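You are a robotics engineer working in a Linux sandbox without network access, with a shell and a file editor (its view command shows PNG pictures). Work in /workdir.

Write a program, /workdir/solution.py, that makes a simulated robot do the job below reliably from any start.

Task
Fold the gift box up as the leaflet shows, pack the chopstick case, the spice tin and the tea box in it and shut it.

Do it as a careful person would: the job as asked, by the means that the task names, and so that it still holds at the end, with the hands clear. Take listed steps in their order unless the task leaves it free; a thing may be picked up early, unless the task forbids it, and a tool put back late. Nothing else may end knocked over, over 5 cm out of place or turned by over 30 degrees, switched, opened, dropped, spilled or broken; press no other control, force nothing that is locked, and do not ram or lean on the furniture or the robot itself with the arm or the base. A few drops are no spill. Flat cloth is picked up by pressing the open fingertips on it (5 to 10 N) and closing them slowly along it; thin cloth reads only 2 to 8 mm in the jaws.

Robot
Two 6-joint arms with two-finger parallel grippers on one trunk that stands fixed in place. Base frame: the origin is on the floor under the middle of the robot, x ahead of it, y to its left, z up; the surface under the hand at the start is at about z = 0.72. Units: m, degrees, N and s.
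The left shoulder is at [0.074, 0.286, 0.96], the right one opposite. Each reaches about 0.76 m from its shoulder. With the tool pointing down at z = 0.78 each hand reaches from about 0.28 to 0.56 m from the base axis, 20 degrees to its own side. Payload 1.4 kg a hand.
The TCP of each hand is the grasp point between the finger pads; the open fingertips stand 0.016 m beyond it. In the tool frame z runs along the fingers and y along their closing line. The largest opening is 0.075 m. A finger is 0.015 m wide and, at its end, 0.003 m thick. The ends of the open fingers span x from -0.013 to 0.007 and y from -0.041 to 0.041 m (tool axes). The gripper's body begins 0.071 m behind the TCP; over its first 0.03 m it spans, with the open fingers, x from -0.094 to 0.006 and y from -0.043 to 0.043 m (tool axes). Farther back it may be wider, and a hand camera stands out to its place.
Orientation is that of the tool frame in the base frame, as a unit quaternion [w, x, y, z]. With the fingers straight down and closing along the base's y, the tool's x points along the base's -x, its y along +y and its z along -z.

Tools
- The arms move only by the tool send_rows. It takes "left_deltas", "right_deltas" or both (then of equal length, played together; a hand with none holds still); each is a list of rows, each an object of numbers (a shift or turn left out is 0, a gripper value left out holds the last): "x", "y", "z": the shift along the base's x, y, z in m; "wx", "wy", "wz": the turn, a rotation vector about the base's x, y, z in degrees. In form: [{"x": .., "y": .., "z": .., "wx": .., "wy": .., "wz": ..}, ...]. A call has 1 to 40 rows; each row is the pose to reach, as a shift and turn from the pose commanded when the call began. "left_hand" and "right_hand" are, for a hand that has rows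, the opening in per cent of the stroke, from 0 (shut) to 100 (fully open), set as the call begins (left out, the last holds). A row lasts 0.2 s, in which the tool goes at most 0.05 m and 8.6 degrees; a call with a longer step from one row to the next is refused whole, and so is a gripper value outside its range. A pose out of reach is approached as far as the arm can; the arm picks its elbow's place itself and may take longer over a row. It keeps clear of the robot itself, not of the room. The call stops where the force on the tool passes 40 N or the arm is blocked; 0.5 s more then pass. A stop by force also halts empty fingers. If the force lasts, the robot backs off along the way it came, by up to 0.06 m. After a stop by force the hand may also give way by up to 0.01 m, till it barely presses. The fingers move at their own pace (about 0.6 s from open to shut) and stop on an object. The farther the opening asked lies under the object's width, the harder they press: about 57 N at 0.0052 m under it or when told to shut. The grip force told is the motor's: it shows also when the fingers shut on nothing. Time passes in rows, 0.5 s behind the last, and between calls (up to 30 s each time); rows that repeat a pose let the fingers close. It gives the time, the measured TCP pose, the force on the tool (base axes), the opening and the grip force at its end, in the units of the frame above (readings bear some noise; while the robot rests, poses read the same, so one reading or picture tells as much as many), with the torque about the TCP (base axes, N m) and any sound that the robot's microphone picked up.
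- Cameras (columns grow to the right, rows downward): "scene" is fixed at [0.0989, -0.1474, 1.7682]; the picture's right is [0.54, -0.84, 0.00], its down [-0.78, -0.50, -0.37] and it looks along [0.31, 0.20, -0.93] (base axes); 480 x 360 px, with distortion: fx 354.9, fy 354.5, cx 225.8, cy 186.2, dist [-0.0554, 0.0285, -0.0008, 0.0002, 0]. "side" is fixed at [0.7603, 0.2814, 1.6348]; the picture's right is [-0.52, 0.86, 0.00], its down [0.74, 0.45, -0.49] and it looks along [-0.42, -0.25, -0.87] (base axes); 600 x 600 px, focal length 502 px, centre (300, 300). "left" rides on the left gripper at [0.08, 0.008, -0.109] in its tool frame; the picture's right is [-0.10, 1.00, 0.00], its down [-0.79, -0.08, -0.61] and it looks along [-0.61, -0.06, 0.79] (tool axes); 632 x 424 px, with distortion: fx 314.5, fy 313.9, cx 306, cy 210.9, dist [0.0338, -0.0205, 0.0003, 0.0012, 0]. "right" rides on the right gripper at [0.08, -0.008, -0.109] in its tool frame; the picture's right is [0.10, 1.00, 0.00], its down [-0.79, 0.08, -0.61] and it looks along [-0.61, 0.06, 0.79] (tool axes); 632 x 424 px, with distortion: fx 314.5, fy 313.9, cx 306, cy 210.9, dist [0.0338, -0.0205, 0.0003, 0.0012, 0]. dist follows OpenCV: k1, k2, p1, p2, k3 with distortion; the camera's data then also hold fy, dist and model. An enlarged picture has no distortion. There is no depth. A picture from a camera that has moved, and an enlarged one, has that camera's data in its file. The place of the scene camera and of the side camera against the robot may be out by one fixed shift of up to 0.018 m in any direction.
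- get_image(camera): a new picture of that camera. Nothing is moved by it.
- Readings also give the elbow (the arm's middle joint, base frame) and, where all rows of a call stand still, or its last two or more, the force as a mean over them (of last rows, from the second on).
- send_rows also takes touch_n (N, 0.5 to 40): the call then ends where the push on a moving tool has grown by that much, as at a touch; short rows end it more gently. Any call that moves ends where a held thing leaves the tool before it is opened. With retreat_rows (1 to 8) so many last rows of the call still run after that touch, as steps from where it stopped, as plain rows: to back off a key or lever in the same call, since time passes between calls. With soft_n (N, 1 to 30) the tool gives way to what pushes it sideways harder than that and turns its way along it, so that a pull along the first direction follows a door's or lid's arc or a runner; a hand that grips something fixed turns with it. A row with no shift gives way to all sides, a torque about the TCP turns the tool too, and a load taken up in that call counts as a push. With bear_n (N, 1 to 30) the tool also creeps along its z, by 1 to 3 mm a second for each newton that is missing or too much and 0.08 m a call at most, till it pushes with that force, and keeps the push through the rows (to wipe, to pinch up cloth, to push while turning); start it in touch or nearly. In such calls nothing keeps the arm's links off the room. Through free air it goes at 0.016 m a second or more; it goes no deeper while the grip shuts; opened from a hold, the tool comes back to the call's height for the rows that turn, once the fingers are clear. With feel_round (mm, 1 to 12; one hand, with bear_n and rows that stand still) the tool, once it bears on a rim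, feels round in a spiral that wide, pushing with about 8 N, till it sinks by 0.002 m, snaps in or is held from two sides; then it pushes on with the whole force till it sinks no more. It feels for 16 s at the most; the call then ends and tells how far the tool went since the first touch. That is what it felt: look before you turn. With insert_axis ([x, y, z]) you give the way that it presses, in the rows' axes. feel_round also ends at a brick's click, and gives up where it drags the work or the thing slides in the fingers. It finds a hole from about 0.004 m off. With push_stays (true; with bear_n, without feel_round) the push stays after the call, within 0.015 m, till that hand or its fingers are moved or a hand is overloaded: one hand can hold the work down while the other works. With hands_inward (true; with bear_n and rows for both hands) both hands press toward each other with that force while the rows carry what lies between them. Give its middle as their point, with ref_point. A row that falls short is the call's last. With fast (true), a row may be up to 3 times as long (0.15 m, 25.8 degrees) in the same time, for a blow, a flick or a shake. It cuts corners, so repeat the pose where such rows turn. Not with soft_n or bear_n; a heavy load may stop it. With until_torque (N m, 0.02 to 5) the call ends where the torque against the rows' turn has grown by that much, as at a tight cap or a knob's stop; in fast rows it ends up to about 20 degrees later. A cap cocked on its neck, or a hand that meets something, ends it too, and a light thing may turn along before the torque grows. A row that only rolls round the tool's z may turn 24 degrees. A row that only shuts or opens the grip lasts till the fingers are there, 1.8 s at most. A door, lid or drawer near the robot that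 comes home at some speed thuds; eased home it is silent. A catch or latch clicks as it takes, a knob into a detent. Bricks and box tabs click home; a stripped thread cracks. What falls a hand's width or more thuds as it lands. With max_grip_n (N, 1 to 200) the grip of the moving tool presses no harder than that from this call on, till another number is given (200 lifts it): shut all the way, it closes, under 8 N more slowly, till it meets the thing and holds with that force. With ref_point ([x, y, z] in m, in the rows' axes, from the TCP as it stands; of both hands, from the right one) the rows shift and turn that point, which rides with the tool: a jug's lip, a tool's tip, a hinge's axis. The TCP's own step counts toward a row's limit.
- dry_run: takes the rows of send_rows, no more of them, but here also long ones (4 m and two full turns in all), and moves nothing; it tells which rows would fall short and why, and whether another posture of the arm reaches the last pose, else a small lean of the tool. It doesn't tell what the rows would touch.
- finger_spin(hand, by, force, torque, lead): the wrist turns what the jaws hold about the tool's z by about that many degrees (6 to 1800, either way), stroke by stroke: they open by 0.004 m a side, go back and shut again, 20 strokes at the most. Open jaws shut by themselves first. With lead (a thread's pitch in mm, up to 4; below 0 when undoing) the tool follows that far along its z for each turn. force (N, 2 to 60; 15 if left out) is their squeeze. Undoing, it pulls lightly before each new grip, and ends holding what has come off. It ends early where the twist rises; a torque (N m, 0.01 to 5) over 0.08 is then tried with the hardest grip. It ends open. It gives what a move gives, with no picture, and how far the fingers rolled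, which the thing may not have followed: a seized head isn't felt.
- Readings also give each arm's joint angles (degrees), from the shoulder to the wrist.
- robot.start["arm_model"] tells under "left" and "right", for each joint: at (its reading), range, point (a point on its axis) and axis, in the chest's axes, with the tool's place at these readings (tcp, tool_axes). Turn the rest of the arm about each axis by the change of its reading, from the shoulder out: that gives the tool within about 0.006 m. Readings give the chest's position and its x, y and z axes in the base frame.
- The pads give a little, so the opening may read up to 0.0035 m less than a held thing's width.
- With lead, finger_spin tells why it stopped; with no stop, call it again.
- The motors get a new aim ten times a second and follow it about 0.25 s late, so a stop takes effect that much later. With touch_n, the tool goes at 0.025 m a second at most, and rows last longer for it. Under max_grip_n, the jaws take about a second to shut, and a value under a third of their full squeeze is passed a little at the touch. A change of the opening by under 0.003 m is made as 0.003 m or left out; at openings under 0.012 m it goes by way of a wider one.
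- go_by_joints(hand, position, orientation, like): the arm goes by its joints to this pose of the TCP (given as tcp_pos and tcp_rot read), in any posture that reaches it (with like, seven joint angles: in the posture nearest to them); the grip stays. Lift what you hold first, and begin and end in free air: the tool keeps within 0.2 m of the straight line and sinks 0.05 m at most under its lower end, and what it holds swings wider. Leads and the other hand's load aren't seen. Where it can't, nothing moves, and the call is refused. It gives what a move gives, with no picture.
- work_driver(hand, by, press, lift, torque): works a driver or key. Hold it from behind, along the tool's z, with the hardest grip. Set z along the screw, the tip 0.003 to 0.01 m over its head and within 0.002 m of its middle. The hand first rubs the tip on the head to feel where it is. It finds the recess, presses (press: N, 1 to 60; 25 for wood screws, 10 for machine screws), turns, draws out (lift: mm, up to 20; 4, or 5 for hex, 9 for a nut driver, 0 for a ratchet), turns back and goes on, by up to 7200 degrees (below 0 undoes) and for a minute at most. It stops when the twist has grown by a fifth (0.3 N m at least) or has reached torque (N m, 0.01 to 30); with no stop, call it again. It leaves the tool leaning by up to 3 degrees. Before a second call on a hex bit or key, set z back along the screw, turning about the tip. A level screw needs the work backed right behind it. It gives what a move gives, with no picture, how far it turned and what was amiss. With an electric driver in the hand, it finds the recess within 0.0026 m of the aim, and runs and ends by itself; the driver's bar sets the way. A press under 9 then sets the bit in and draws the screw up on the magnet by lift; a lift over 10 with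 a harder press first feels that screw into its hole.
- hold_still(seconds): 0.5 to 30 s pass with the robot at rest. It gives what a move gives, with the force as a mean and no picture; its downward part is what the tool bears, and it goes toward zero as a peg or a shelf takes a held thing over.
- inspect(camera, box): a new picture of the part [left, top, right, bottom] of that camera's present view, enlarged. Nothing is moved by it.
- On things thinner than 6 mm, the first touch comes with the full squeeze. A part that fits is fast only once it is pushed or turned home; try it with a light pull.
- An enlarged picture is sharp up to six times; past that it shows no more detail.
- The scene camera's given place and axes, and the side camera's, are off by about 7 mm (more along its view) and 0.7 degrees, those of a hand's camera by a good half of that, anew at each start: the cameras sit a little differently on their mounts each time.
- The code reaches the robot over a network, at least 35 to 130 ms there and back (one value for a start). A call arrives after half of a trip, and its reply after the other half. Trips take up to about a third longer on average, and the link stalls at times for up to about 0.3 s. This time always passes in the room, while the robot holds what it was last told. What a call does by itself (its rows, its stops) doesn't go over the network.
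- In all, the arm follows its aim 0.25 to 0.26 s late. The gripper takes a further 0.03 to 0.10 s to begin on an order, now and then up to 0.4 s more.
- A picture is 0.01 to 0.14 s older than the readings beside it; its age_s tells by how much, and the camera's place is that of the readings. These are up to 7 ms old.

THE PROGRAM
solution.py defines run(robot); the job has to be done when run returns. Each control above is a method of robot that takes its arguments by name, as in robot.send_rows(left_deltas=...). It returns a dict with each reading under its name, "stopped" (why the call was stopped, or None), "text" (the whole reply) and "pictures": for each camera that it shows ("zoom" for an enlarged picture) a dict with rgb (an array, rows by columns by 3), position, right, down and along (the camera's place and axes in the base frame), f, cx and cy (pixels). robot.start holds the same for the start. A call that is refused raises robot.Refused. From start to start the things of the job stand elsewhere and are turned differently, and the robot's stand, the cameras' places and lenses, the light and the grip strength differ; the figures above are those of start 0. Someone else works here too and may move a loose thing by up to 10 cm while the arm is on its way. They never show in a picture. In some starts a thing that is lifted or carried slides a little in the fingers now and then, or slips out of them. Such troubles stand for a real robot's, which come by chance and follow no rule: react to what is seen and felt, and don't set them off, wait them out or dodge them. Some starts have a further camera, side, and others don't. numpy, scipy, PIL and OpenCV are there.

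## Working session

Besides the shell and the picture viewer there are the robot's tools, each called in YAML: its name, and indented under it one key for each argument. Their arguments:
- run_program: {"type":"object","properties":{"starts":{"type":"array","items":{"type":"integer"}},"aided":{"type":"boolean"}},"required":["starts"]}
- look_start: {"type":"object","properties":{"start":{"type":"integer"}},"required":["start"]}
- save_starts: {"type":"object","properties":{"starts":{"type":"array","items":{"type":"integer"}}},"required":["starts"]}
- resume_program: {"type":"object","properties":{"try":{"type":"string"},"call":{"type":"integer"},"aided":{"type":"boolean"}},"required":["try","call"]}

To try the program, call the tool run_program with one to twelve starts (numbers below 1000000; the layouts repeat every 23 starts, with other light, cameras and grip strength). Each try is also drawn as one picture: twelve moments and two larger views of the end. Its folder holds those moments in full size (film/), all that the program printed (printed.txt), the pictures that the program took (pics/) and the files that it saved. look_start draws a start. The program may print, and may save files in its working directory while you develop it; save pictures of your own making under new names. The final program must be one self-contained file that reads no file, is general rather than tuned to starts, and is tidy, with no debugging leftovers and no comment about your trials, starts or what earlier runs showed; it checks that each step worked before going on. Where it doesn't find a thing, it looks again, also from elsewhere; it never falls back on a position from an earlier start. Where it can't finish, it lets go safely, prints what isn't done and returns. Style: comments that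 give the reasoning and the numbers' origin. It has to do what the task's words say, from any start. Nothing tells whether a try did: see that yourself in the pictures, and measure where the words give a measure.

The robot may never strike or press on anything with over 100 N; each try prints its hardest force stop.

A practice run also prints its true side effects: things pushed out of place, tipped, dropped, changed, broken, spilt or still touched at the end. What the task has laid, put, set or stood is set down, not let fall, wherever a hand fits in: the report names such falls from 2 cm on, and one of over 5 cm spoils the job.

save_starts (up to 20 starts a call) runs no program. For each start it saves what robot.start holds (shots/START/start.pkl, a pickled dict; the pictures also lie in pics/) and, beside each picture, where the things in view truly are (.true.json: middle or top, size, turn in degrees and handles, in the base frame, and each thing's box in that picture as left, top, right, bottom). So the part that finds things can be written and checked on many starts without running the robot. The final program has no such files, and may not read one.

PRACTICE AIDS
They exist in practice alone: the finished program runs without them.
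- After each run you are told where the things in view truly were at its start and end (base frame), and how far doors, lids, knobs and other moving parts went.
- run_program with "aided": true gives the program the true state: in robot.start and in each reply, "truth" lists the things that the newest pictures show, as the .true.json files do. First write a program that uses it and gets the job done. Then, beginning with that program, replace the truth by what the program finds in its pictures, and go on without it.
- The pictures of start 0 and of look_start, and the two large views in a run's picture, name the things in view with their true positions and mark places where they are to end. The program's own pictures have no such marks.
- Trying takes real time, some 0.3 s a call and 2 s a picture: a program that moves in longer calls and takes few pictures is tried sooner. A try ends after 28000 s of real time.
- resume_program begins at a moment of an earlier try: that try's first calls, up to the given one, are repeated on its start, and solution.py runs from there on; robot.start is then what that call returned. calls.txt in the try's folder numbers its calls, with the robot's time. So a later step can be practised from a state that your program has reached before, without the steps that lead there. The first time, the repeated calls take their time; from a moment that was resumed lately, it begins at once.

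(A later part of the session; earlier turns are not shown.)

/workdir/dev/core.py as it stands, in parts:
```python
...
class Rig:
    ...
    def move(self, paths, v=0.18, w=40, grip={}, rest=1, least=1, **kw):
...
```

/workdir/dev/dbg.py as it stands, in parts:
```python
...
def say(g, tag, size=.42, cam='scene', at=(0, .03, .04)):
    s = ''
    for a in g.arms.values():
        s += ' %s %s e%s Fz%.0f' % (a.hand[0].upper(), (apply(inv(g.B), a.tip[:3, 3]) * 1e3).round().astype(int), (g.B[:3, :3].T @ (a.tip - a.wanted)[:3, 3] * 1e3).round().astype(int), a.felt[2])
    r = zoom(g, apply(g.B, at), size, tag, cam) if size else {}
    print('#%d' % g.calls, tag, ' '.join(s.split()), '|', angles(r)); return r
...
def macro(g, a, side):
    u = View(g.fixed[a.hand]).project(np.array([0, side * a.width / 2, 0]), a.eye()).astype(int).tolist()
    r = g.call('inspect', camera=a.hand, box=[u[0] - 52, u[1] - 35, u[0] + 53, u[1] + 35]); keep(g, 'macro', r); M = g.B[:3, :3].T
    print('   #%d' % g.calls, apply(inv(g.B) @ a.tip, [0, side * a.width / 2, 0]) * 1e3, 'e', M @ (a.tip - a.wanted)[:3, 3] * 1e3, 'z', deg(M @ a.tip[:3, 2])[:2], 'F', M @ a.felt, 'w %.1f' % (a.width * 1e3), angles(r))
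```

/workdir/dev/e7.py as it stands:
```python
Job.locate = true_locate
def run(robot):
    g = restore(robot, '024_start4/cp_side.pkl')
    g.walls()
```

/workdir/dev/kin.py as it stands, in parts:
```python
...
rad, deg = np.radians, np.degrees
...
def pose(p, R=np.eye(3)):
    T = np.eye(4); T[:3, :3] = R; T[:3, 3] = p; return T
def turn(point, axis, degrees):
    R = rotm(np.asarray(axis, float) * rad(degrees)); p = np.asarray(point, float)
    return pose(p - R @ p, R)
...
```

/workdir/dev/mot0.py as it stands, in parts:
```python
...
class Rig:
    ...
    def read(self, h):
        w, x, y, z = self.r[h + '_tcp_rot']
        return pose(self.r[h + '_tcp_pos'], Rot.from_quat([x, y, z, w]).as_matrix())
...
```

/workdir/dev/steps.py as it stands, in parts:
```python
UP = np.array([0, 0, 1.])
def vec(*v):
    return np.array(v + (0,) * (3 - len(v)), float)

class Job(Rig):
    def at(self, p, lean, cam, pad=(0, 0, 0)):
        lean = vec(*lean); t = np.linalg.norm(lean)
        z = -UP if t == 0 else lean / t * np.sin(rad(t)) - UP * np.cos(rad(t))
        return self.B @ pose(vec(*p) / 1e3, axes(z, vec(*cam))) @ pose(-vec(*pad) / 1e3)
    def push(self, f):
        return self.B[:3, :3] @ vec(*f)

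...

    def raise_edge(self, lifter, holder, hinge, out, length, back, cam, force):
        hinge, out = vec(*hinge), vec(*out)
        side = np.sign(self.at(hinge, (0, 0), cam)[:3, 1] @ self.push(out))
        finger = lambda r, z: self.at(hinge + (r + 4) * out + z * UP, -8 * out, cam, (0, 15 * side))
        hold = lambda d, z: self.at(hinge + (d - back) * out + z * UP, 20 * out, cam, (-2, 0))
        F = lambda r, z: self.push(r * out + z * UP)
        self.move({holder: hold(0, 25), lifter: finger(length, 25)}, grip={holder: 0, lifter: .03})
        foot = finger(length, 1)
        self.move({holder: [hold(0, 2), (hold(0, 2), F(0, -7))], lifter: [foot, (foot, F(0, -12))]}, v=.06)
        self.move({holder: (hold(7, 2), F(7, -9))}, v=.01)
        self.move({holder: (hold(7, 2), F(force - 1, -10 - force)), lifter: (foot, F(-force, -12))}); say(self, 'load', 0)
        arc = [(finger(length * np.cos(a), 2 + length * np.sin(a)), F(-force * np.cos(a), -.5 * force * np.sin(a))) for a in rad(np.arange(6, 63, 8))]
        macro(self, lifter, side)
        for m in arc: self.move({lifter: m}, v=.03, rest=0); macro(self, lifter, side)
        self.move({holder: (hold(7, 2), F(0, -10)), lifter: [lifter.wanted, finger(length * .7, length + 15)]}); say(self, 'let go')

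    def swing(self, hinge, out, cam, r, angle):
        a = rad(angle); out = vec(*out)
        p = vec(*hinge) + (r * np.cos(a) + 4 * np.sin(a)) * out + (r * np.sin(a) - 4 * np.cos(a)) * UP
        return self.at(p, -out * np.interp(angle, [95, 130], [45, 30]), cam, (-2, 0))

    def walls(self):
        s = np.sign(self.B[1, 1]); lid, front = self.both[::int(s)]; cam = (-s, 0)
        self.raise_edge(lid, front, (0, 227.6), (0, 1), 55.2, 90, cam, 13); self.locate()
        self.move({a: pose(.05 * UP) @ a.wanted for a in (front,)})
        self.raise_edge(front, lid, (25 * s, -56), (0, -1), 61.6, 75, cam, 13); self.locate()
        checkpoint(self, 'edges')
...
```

```bash
cd /workdir; dev/last 6 300 macro
```

```text
025_start4
#64 load L [ -4 269 0] e[-4 -3 -3] Fz15 R [ -4 140 -4] e[-2 -4 -5] Fz22 | 
   #65 [ -3.8 284.1  -2.3] e [-3.9 -3.1 -3.1] z [-0.6 -8.6] F [ 0.6 13.5 15.1] w 31.0  | box 391 -29 -3 tilt 0
   #67 [ -3.1 283.4   4.5] e [-3.3 -3.5 -3. ] z [-0.4 -8.6] F [ 2.8 12.8 -2.5] w 31.0 tf=8 | box 391 -29 -3 tilt 0
   #69 [ -2.9 280.9  14.1] e [-3.2 -4.7 -1. ] z [-0.6 -8.6] F [-0.8 11.8 -1.1] w 31.0 tf=19 | box 391 -29 -3 tilt 0
   #71 [ -2.5 278.   22. ] e [-2.8 -5.2 -0.4] z [-0.6 -8.6] F [-0.9  9.5 -0.8] w 31.0 tf=27 | box 391 -29 -3 tilt 0
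   #73 [ -6.1 223.6  30.4] e [ -6.5 -55.1   3.4] z [ -1.4 -18.2] F [ 0.4  0.4 -1.9] w 30.0 tf=7 | box 391 -27 -3 tilt 0
   #75 [ -2.8 223.5  34.1] e [ -3.2 -50.9   0.7] z [ -0.8 -18.2] F [-1.1  0.6 -2. ] w 30.0 tf=7 | box 391 -26 -3 tilt 0
   #77 [ -1.2 223.7  38.2] e [ -1.5 -45.6  -1.1] z [ -0.6 -17.4] F [ 0.3  0.5 -2.7] w 30.0 tf=7 | box 391 -26 -3 tilt 0
   #79 [ -1.3 224.8  40.8] e [ -1.7 -38.7  -3.8] z [ -0.3 -16. ] F [ 0.2  1.3 -2.6] w 30.0 tf=7 | box 391 -26 -3 tilt 0
   #81 [ -2.4 225.4  42.8] e [ -2.7 -31.7  -6.3] z [ -0.5 -14.4] F [-0.4  1.3 -3.7] w 30.0 tf=7 | box 391 -26 -3 tilt 0
#83 let go L [ 4 253 75] e[ 4 -2 2] Fz-3 R [ -3 140 -3] e[ 0 -5 -5] Fz12 | tf=7 | box 391 -26 -3 tilt 0
#84 locate tf=7 | box 391 -26 -3 tilt 0
#89 load L [21 11 0] e[-2 -1 -2] Fz24 R [ 23 -105 -1] e[-2 2 -4] Fz14 | 
   #90 [  22.9 -119.8   -2.9] e [-1.8  2.2 -3.9] z [-0.2  7.9] F [  1.  -11.5  14.5] w 30.7  | box 389 -35 -3 tilt 0
   ! 91 ['right hand out of reach, approached as far as the arm can: row 2 (row 2: the arm would meet the other arm; short by 0.021 m and 2.0 degrees)']
   #92 [  23.5 -119.6   -1.4] e [-1.2  2.3 -9.8] z [-0.  8.] F [  3.2 -11.3   1.4] w 31.0  | box 389 -35 -3 tilt 0
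   #94 [  23.5 -119.6   -0.7] e [ -1.2   0.8 -17.6] z [-0.  8.] F [ 6.7 -9.5 -2.4] w 31.0  | box 389 -35 -3 tilt 0
   #96 [  23.5 -119.4    3.6] e [ -1.2  -1.7 -21.5] z [0.3 7.5] F [ 6.5 -8.6 -3. ] w 31.0 fw=4 | box 389 -35 -3 tilt 0
   #98 [  23.4 -119.7    6.8] e [ -1.4  -5.8 -26.1] z [0.4 7.2] F [ 4.4 -9.5 -3.9] w 31.0 fw=7 | box 389 -35 -3 tilt 0
   #100 [  22.9 -119.2   10.3] e [ -1.8 -10.1 -30.1] z [0.5 6. ] F [  3.  -10.6  -4.3] w 31.0 fw=10 | box 389 -35 -3 tilt 0
   #102 [  23.  -118.6   14.6] e [ -1.7 -15.2 -32.4] z [0.6 5.2] F [ 2.9 -9.9 -2.9] w 30.7 fw=14 | box 389 -35 -3 tilt 0
   #104 [  7.8 -89.7  20.9] e [-17.1   6.6 -31. ] z [-1.8  7.8] F [ 0.5  0.3 -2.9] w 30.0 fw=1 | box 389 -44 -4 tilt 0
   #106 [  2.3 -79.4  24.8] e [-22.3   9.6 -31.3] z [-3.   9.1] F [-0.7 -1.  -4.1] w 30.0 fw=1 | box 388 -54 -4 tilt 0
#108 let go L [25 -3 -1] e[ 2 -15 -3] Fz10 R [ 11 -104 52] e[-14 -16 -27] Fz-1 | fw=1 | box 388 -54 -4 tilt 0
#109 locate fw=1 | box 388 -54 -4 tilt 0
CHECKPOINT edges 109
```

View /workdir/dev/t.png

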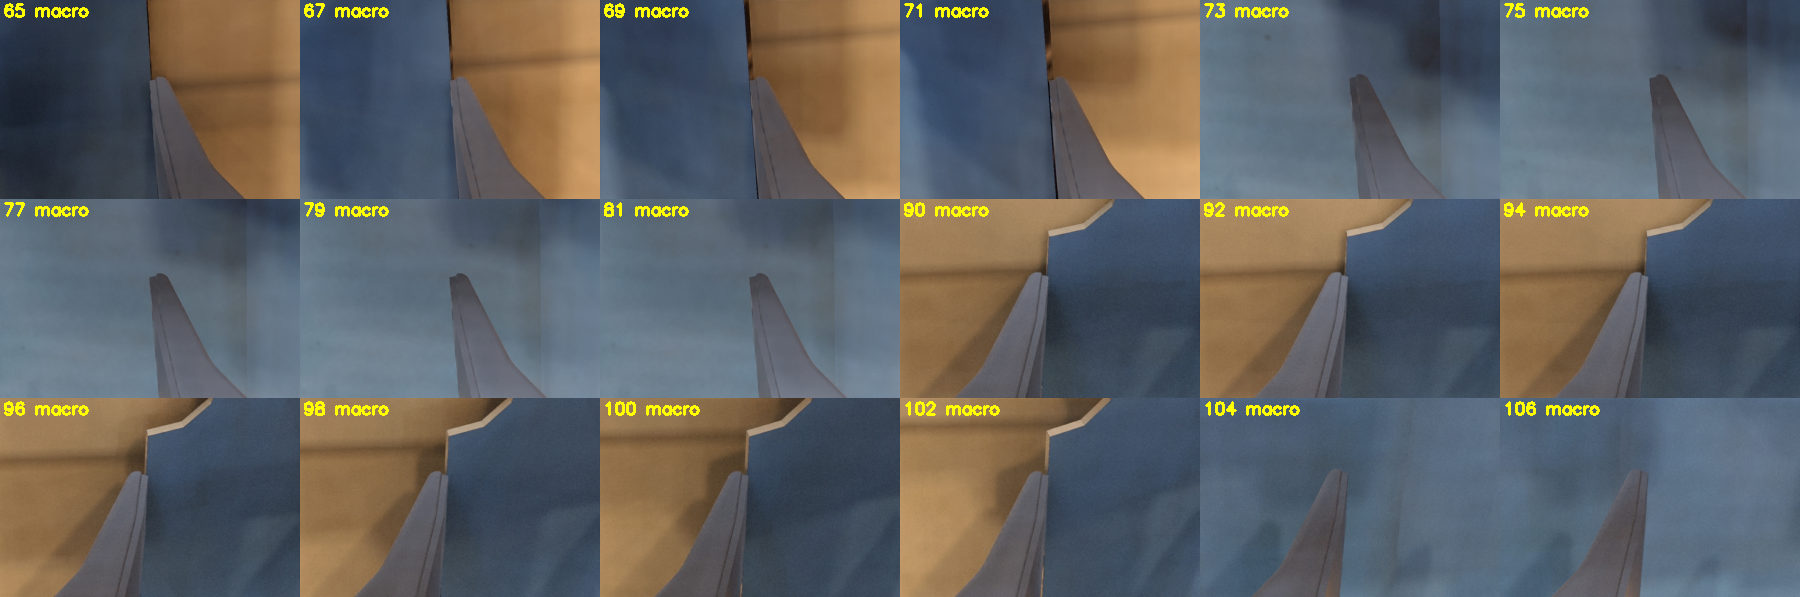

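```bash
cd /workdir && python3 - <<'E'
s=open('/workdir/dev/steps.py').read()
a=s.index("    def raise_edge"); b=s.index("    def swing")
s=s[:a]+'''    def raise_edge(self, lifter, holder, hinge, out, length, back, cam, force=8):
        hinge, out, cam = vec(*hinge), vec(*out), vec(*cam)
        side = np.sign(self.at(hinge, (0, 0), cam)[:3, 1] @ self.push(out))
        def finger(r, z, rock):
            toe = self.at(hinge + (r + 5) * out + z * UP, -6 * out, cam + .1 * out)
            return toe @ turn(vec(), [0, 1, 0], -rock) @ pose([-.004, -.02 * side, 0])
        hold = lambda d, z: self.at(hinge + (d - back) * out + z * UP, 28 * out, cam, (4, 0))
        F = lambda r, z: self.push(r * out + z * UP)
        self.move({holder: hold(0, 25), lifter: finger(length, 25, 0)}, grip={holder: 0, lifter: .04})
        foot = finger(length, 1, -3)
        self.move({holder: [hold(0, 2), (hold(0, 2), F(0, -7))], lifter: [foot, (foot, F(0, -12))]}, v=.06)
        self.move({holder: (hold(7, 2), F(7, -9))}, v=.01)
        self.move({holder: (hold(7, 2), F(force - 2, -10 - force)), lifter: (foot, F(-force, -10))}); say(self, 'load', 0)
        arc = [(finger(length, 1, 0), F(-force, -4)), (finger(length, 2, 15), F(-force, -2))]
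        arc += [(finger(length * np.cos(a), length * np.sin(a) - 4, 30), F(-force * np.cos(a), -.5 * force * np.sin(a))) for a in rad(np.arange(10, 71, 10))]
        for m in arc: self.move({lifter: m}, v=.03, w=20, rest=0); macro(self, lifter, side)
        self.move({holder: (hold(7, 2), F(0, -10)), lifter: [lifter.wanted, finger(length * .9, length + 15, 30)]}); say(self, 'let go')

'''+s[b:]
s=s.replace("55.2, 90, cam, 13)","55.2, 100, cam)").replace("61.6, 75, cam, 13)","61.6, 100, cam)")
open('/workdir/dev/steps.py','w').write(s)
E
dev/build.sh kin.py vis0.py core.py steps.py dbg.py e7.py
```

```text
(no output)
```

resume_program:
  try: "024_start4"
  call: 60
  aided: true

```text
start 4: the program ran to its end; ended at 132 s after 51 calls; force stops 0; side effects: gift box is still touched; picture: runs/026_start4/film.png
truly, at the start (base frame, m): gift box middle [0.332, 0.069, 0.721], turned -90.0 degrees; chopstick case middle [0.431, 0.337, 0.728], turned 170.0 degrees; gift box inside top [0.336, 0.069, 0.722], turned -90.0 degrees; spice tin middle [0.288, -0.252, 0.729], turned 9.0 degrees; tea box middle [0.471, -0.228, 0.729], turned 17.0 degrees; gift box right inner wall middle [0.332, -0.119, 0.721], turned to 0.0 degrees (shut 90.0, open 0.0); gift box right wall top middle [0.332, -0.087, 0.721], turned to 0.0 degrees (shut 90.0, open 0.0); gift box right outer wall middle [0.332, -0.053, 0.721], turned to -0.0 degrees (shut 90.0, open 0.0); gift box left outer wall middle [0.333, 0.191, 0.721], turned to -0.0 degrees (shut 90.0, open 0.0); gift box left back ear middle [0.418, 0.182, 0.721], turned to 0.0 degrees (shut 90.0, open 0.0); gift box back wall middle [0.419, 0.068, 0.721], turned to -0.0 degrees (shut 90.0, open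 0.0); gift box right front ear middle [0.247, -0.044, 0.721], turned to -0.0 degrees (shut 90.0, open 0.0); gift box left wall top middle [0.333, 0.224, 0.721], turned to 0.0 degrees (shut 90.0, open 0.0); gift box right back ear middle [0.417, -0.045, 0.721], turned to 0.0 degrees (shut 90.0, open 0.0); gift box left front ear middle [0.247, 0.182, 0.721], turned to -0.0 degrees (shut 90.0, open 0.0); gift box front wall middle [0.246, 0.069, 0.721], turned to 0.0 degrees (shut 90.0, open 0.0)
truly, at the end (base frame, m): gift box middle [0.392, -0.036, 0.721], turned -3.0 degrees; chopstick case middle [0.431, 0.337, 0.728], turned 170.0 degrees; gift box inside top [0.392, -0.032, 0.722], turned -3.0 degrees; spice tin middle [0.288, -0.252, 0.729], turned 9.0 degrees; tea box middle [0.471, -0.228, 0.729], turned 17.0 degrees; gift box back wall middle [0.397, 0.051, 0.721], turned to -0.0 degrees (shut 90.0, open 0.0); gift box right back ear middle [0.51, 0.043, 0.721], turned to 0.1 degrees (shut 90.0, open 0.0); gift box front wall middle [0.387, -0.122, 0.721], turned to -0.0 degrees (shut 90.0, open 0.0); gift box right outer wall middle [0.514, -0.043, 0.721], turned to 0.0 degrees (shut 90.0, open 0.0); gift box lid middle [0.401, 0.137, 0.721], turned to 0.0 degrees (shut 90.0, open 0.0); gift box right front ear middle [0.5, -0.127, 0.721], turned to 0.0 degrees (shut 90.0, open 0.0); gift box right wall top middle [0.547, -0.044, 0.721], turned to -0.1 degrees (shut 90.0, open 0.0); gift box left back ear middle [0.284, 0.056, 0.721], turned to 0.0 degrees (shut 90.0, open 0.0); gift box right lid wing middle [0.507, 0.132, 0.721], turned to 0.1 degrees (shut 90.0, open 0.0); gift box left outer wall middle [0.27, -0.029, 0.721], turned to 0.0 degrees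 (shut 90.0, open 0.0); gift box left front ear middle [0.274, -0.115, 0.721], turned to 0.0 degrees (shut 90.0, open 0.0)
truly, parts that move: gift box right inner wall turns from 90 (shut) to 0 (open) degrees: 0 at the start, 0 to 0.1 on the way, 0.1 at the end; gift box right wall top turns from 90 (shut) to 0 (open) degrees: 0 at the start, -0.1 to 0 on the way, -0.1 at the end; gift box right outer wall turns from 90 (shut) to 0 (open) degrees: -0 at the start, -0 to -0 on the way, 0 at the end; gift box left outer wall turns from 90 (shut) to 0 (open) degrees: -0 at the start, -0 to -0 on the way, 0 at the end; gift box left back ear turns from 90 (shut) to 0 (open) degrees: 0 at the start, 0 to 0 on the way, 0 at the end; gift box back wall turns from 90 (shut) to 0 (open) degrees: -0 at the start, -0 to -0 on the way, -0 at the end; gift box right front ear turns from 90 (shut) to 0 (open) degrees: -0 at the start, -0 to -0 on the way, 0 at the end; gift box left wall top turns from 90 (shut) to 0 (open) degrees: 0 at the start, 0 to 0 on the way, 0 at the end
```

```bash
cd /workdir; dev/last 6 300 macro
```

```text
026_start4
#64 load L [ 1 265 0] e[-1 -2 -3] Fz9 R [ 3 130 -4] e[-1 -5 -6] Fz19 | 
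   #66 [  1.6 284.7  -3.9] e [-2.7 -2.9 -4.9] z [-0.8 -6.2] F [ 5.5  6.4 -1.7] w 40.6  | box 391 -27 -3 tilt 0
   #68 [  0.6 284.8   0. ] e [-3.5 -2.9 -3. ] z [14.  -7.2] F [ 4.5  5.5 -2.8] w 40.6 tf=4 | box 391 -27 -3 tilt 0
   #70 [ -5.3 284.7   3.7] e [-9.1 -2.3 -3.8] z [26.7 -8.3] F [ 4.6  6.9 -3.4] w 40.6 tf=1 | box 391 -27 -3 tilt 0
   #72 [ -0.4 248.5  17.7] e [ -5.3 -35.2   3. ] z [ 27.4 -15.7] F [ 3.7  0.1 -2.8] w 39.9 tf=1 | box 391 -27 -3 tilt 0
   #74 [ -0.8 248.9  25. ] e [ -5.5 -30.8   1.4] z [ 27.3 -14.9] F [-0.4  1.4 -3.8] w 39.9 tf=1 | box 391 -27 -3 tilt 0
   #76 [ -0.1 247.   32. ] e [ -4.7 -27.3   0.3] z [ 27.2 -14.3] F [-0.6  1.7 -2.5] w 39.9 tf=1 | box 391 -27 -3 tilt 0
   #78 [ -3.4 245.3  36.3] e [ -7.8 -22.2  -2.6] z [ 27.  -13.1] F [ 0.2  1.8 -3.9] w 39.9 tf=1 | box 391 -27 -3 tilt 0
   #80 [ -3.4 242.5  40.9] e [ -7.6 -17.2  -3.9] z [ 27.  -11.9] F [ 0.   1.5 -4.3] w 39.9 tf=1 | box 391 -27 -3 tilt 0
   #82 [ -5.9 240.4  42.4] e [ -9.9 -10.7  -6.8] z [ 26.6 -10.6] F [-0.7  0.8 -3.2] w 39.9 tf=1 | box 391 -27 -3 tilt 0
#84 let go L [ 4 264 75] e[3 1 1] Fz-4 R [ 3 129 -2] e[-1 -6 -4] Fz13 | tf=1 | box 391 -27 -3 tilt 0
#85 locate tf=1 | box 391 -27 -3 tilt 0
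#90 load L [28 36 -1] e[-2 -1 -3] Fz19 R [ 24 -101 0] e[-3 1 -3] Fz9 | 
   #92 [  26.9 -121.4   -1.7] e [-1.7  1.2 -2.7] z [-0.7  6.2] F [ 7.2 -5.  -0.5] w 40.6  | box 392 -36 -3 tilt 0
   #94 [  15.7 -122.     0.3] e [-12.9   0.7  -2.4] z [12.   7.7] F [ 4.5 -5.5  0.2] w 40.6 fw=1 | box 392 -36 -3 tilt 0
   #96 [ 30.5 -82.9  18.5] e [ 1.1 38.2 12.1] z [28.2 15.4] F [ 3.3  1.6 -2.3] w 39.9  | box 392 -36 -3 tilt 0
   #98 [ 30.9 -81.1  27.4] e [ 1.6 37.2 10.9] z [28.5 15.7] F [-0.1 -1.3 -3.6] w 39.9  | box 392 -36 -3 tilt 0
   #100 [ 27.8 -79.4  34.5] e [-1.5 34.4  8.1] z [27.8 15.3] F [-0.7 -0.6 -3.6] w 39.9  | box 392 -36 -3 tilt 0
   #102 [ 25.1 -79.3  40. ] e [-3.9 28.4  4.4] z [27.5 14.1] F [-0.7 -0.3 -4. ] w 39.9  | box 392 -36 -3 tilt 0
   #104 [ 22.3 -77.8  44.1] e [-6.6 22.5  0.6] z [27.1 12.9] F [ 0.2 -0.5 -3.3] w 39.9  | box 392 -36 -3 tilt 0
   #106 [ 19.3 -76.2  46.5] e [-9.4 15.3 -3.7] z [26.8 11.5] F [ 0.7 -2.1 -3. ] w 39.9  | box 392 -36 -3 tilt 0
   #108 [ 19.7 -73.3  50. ] e [-8.8  8.6 -5.2] z [26.8 10.1] F [-3.2 -4.8  0.7] w 39.9  | box 392 -36 -3 tilt 0
#110 let go L [28 35 -1] e[-1 -1 -3] Fz13 R [ 27 -97 83] e[ 1 -1 2] Fz-1 |  | box 392 -36 -3 tilt 0
#111 locate  | box 392 -36 -3 tilt 0
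CHECKPOINT edges 111
```

View /workdir/dev/t.png

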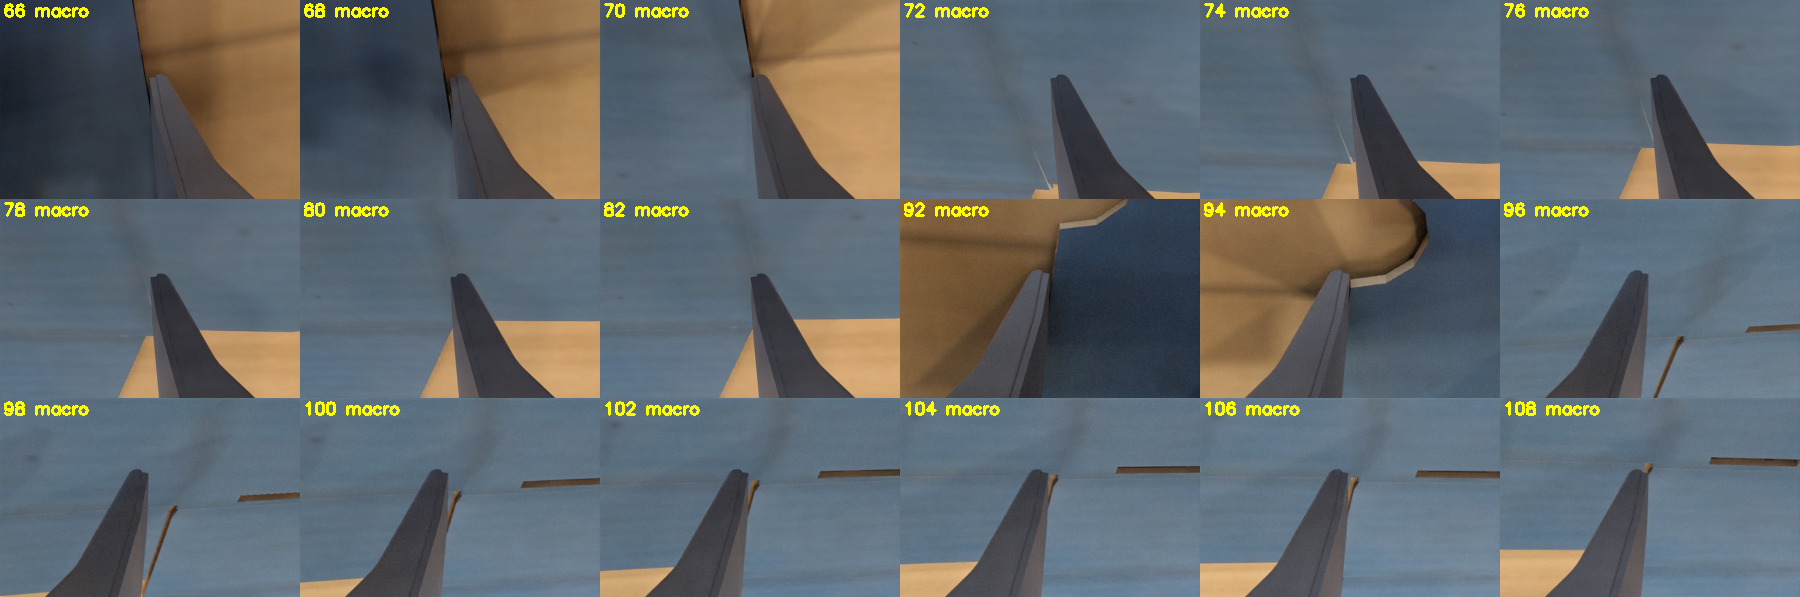

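```bash
cd /workdir; ls dev runs
```

```text
dev:
a2.py
a3.py
a4.py
a5.py
a6.py
a7.py
a8.py
build.sh
cal.pkl
core.py
dbg.py
e1.py
e2.py
e3.py
e4.py
e5.py
e6.py
e7.py
geom0.py
hand0.py
kin.py
last
leaf.png
leaf2.png
mot0.py
ov0.png
ov1.png
overview.py
rect0.py
sheet.py
steps.py
t.png
vis0.py

runs:
003_start18
004_start4
005_start13
005_start4
006_start4
007_start4
008_start4
009_start4
010_start4
011_start4
012_start4
013_start4
014_start4
015_start4
016_start4
017_start4
018_start4
019_start4
020_start4
021_start4
022_start4
023_start4
024_start4
025_start4
026_start4
```

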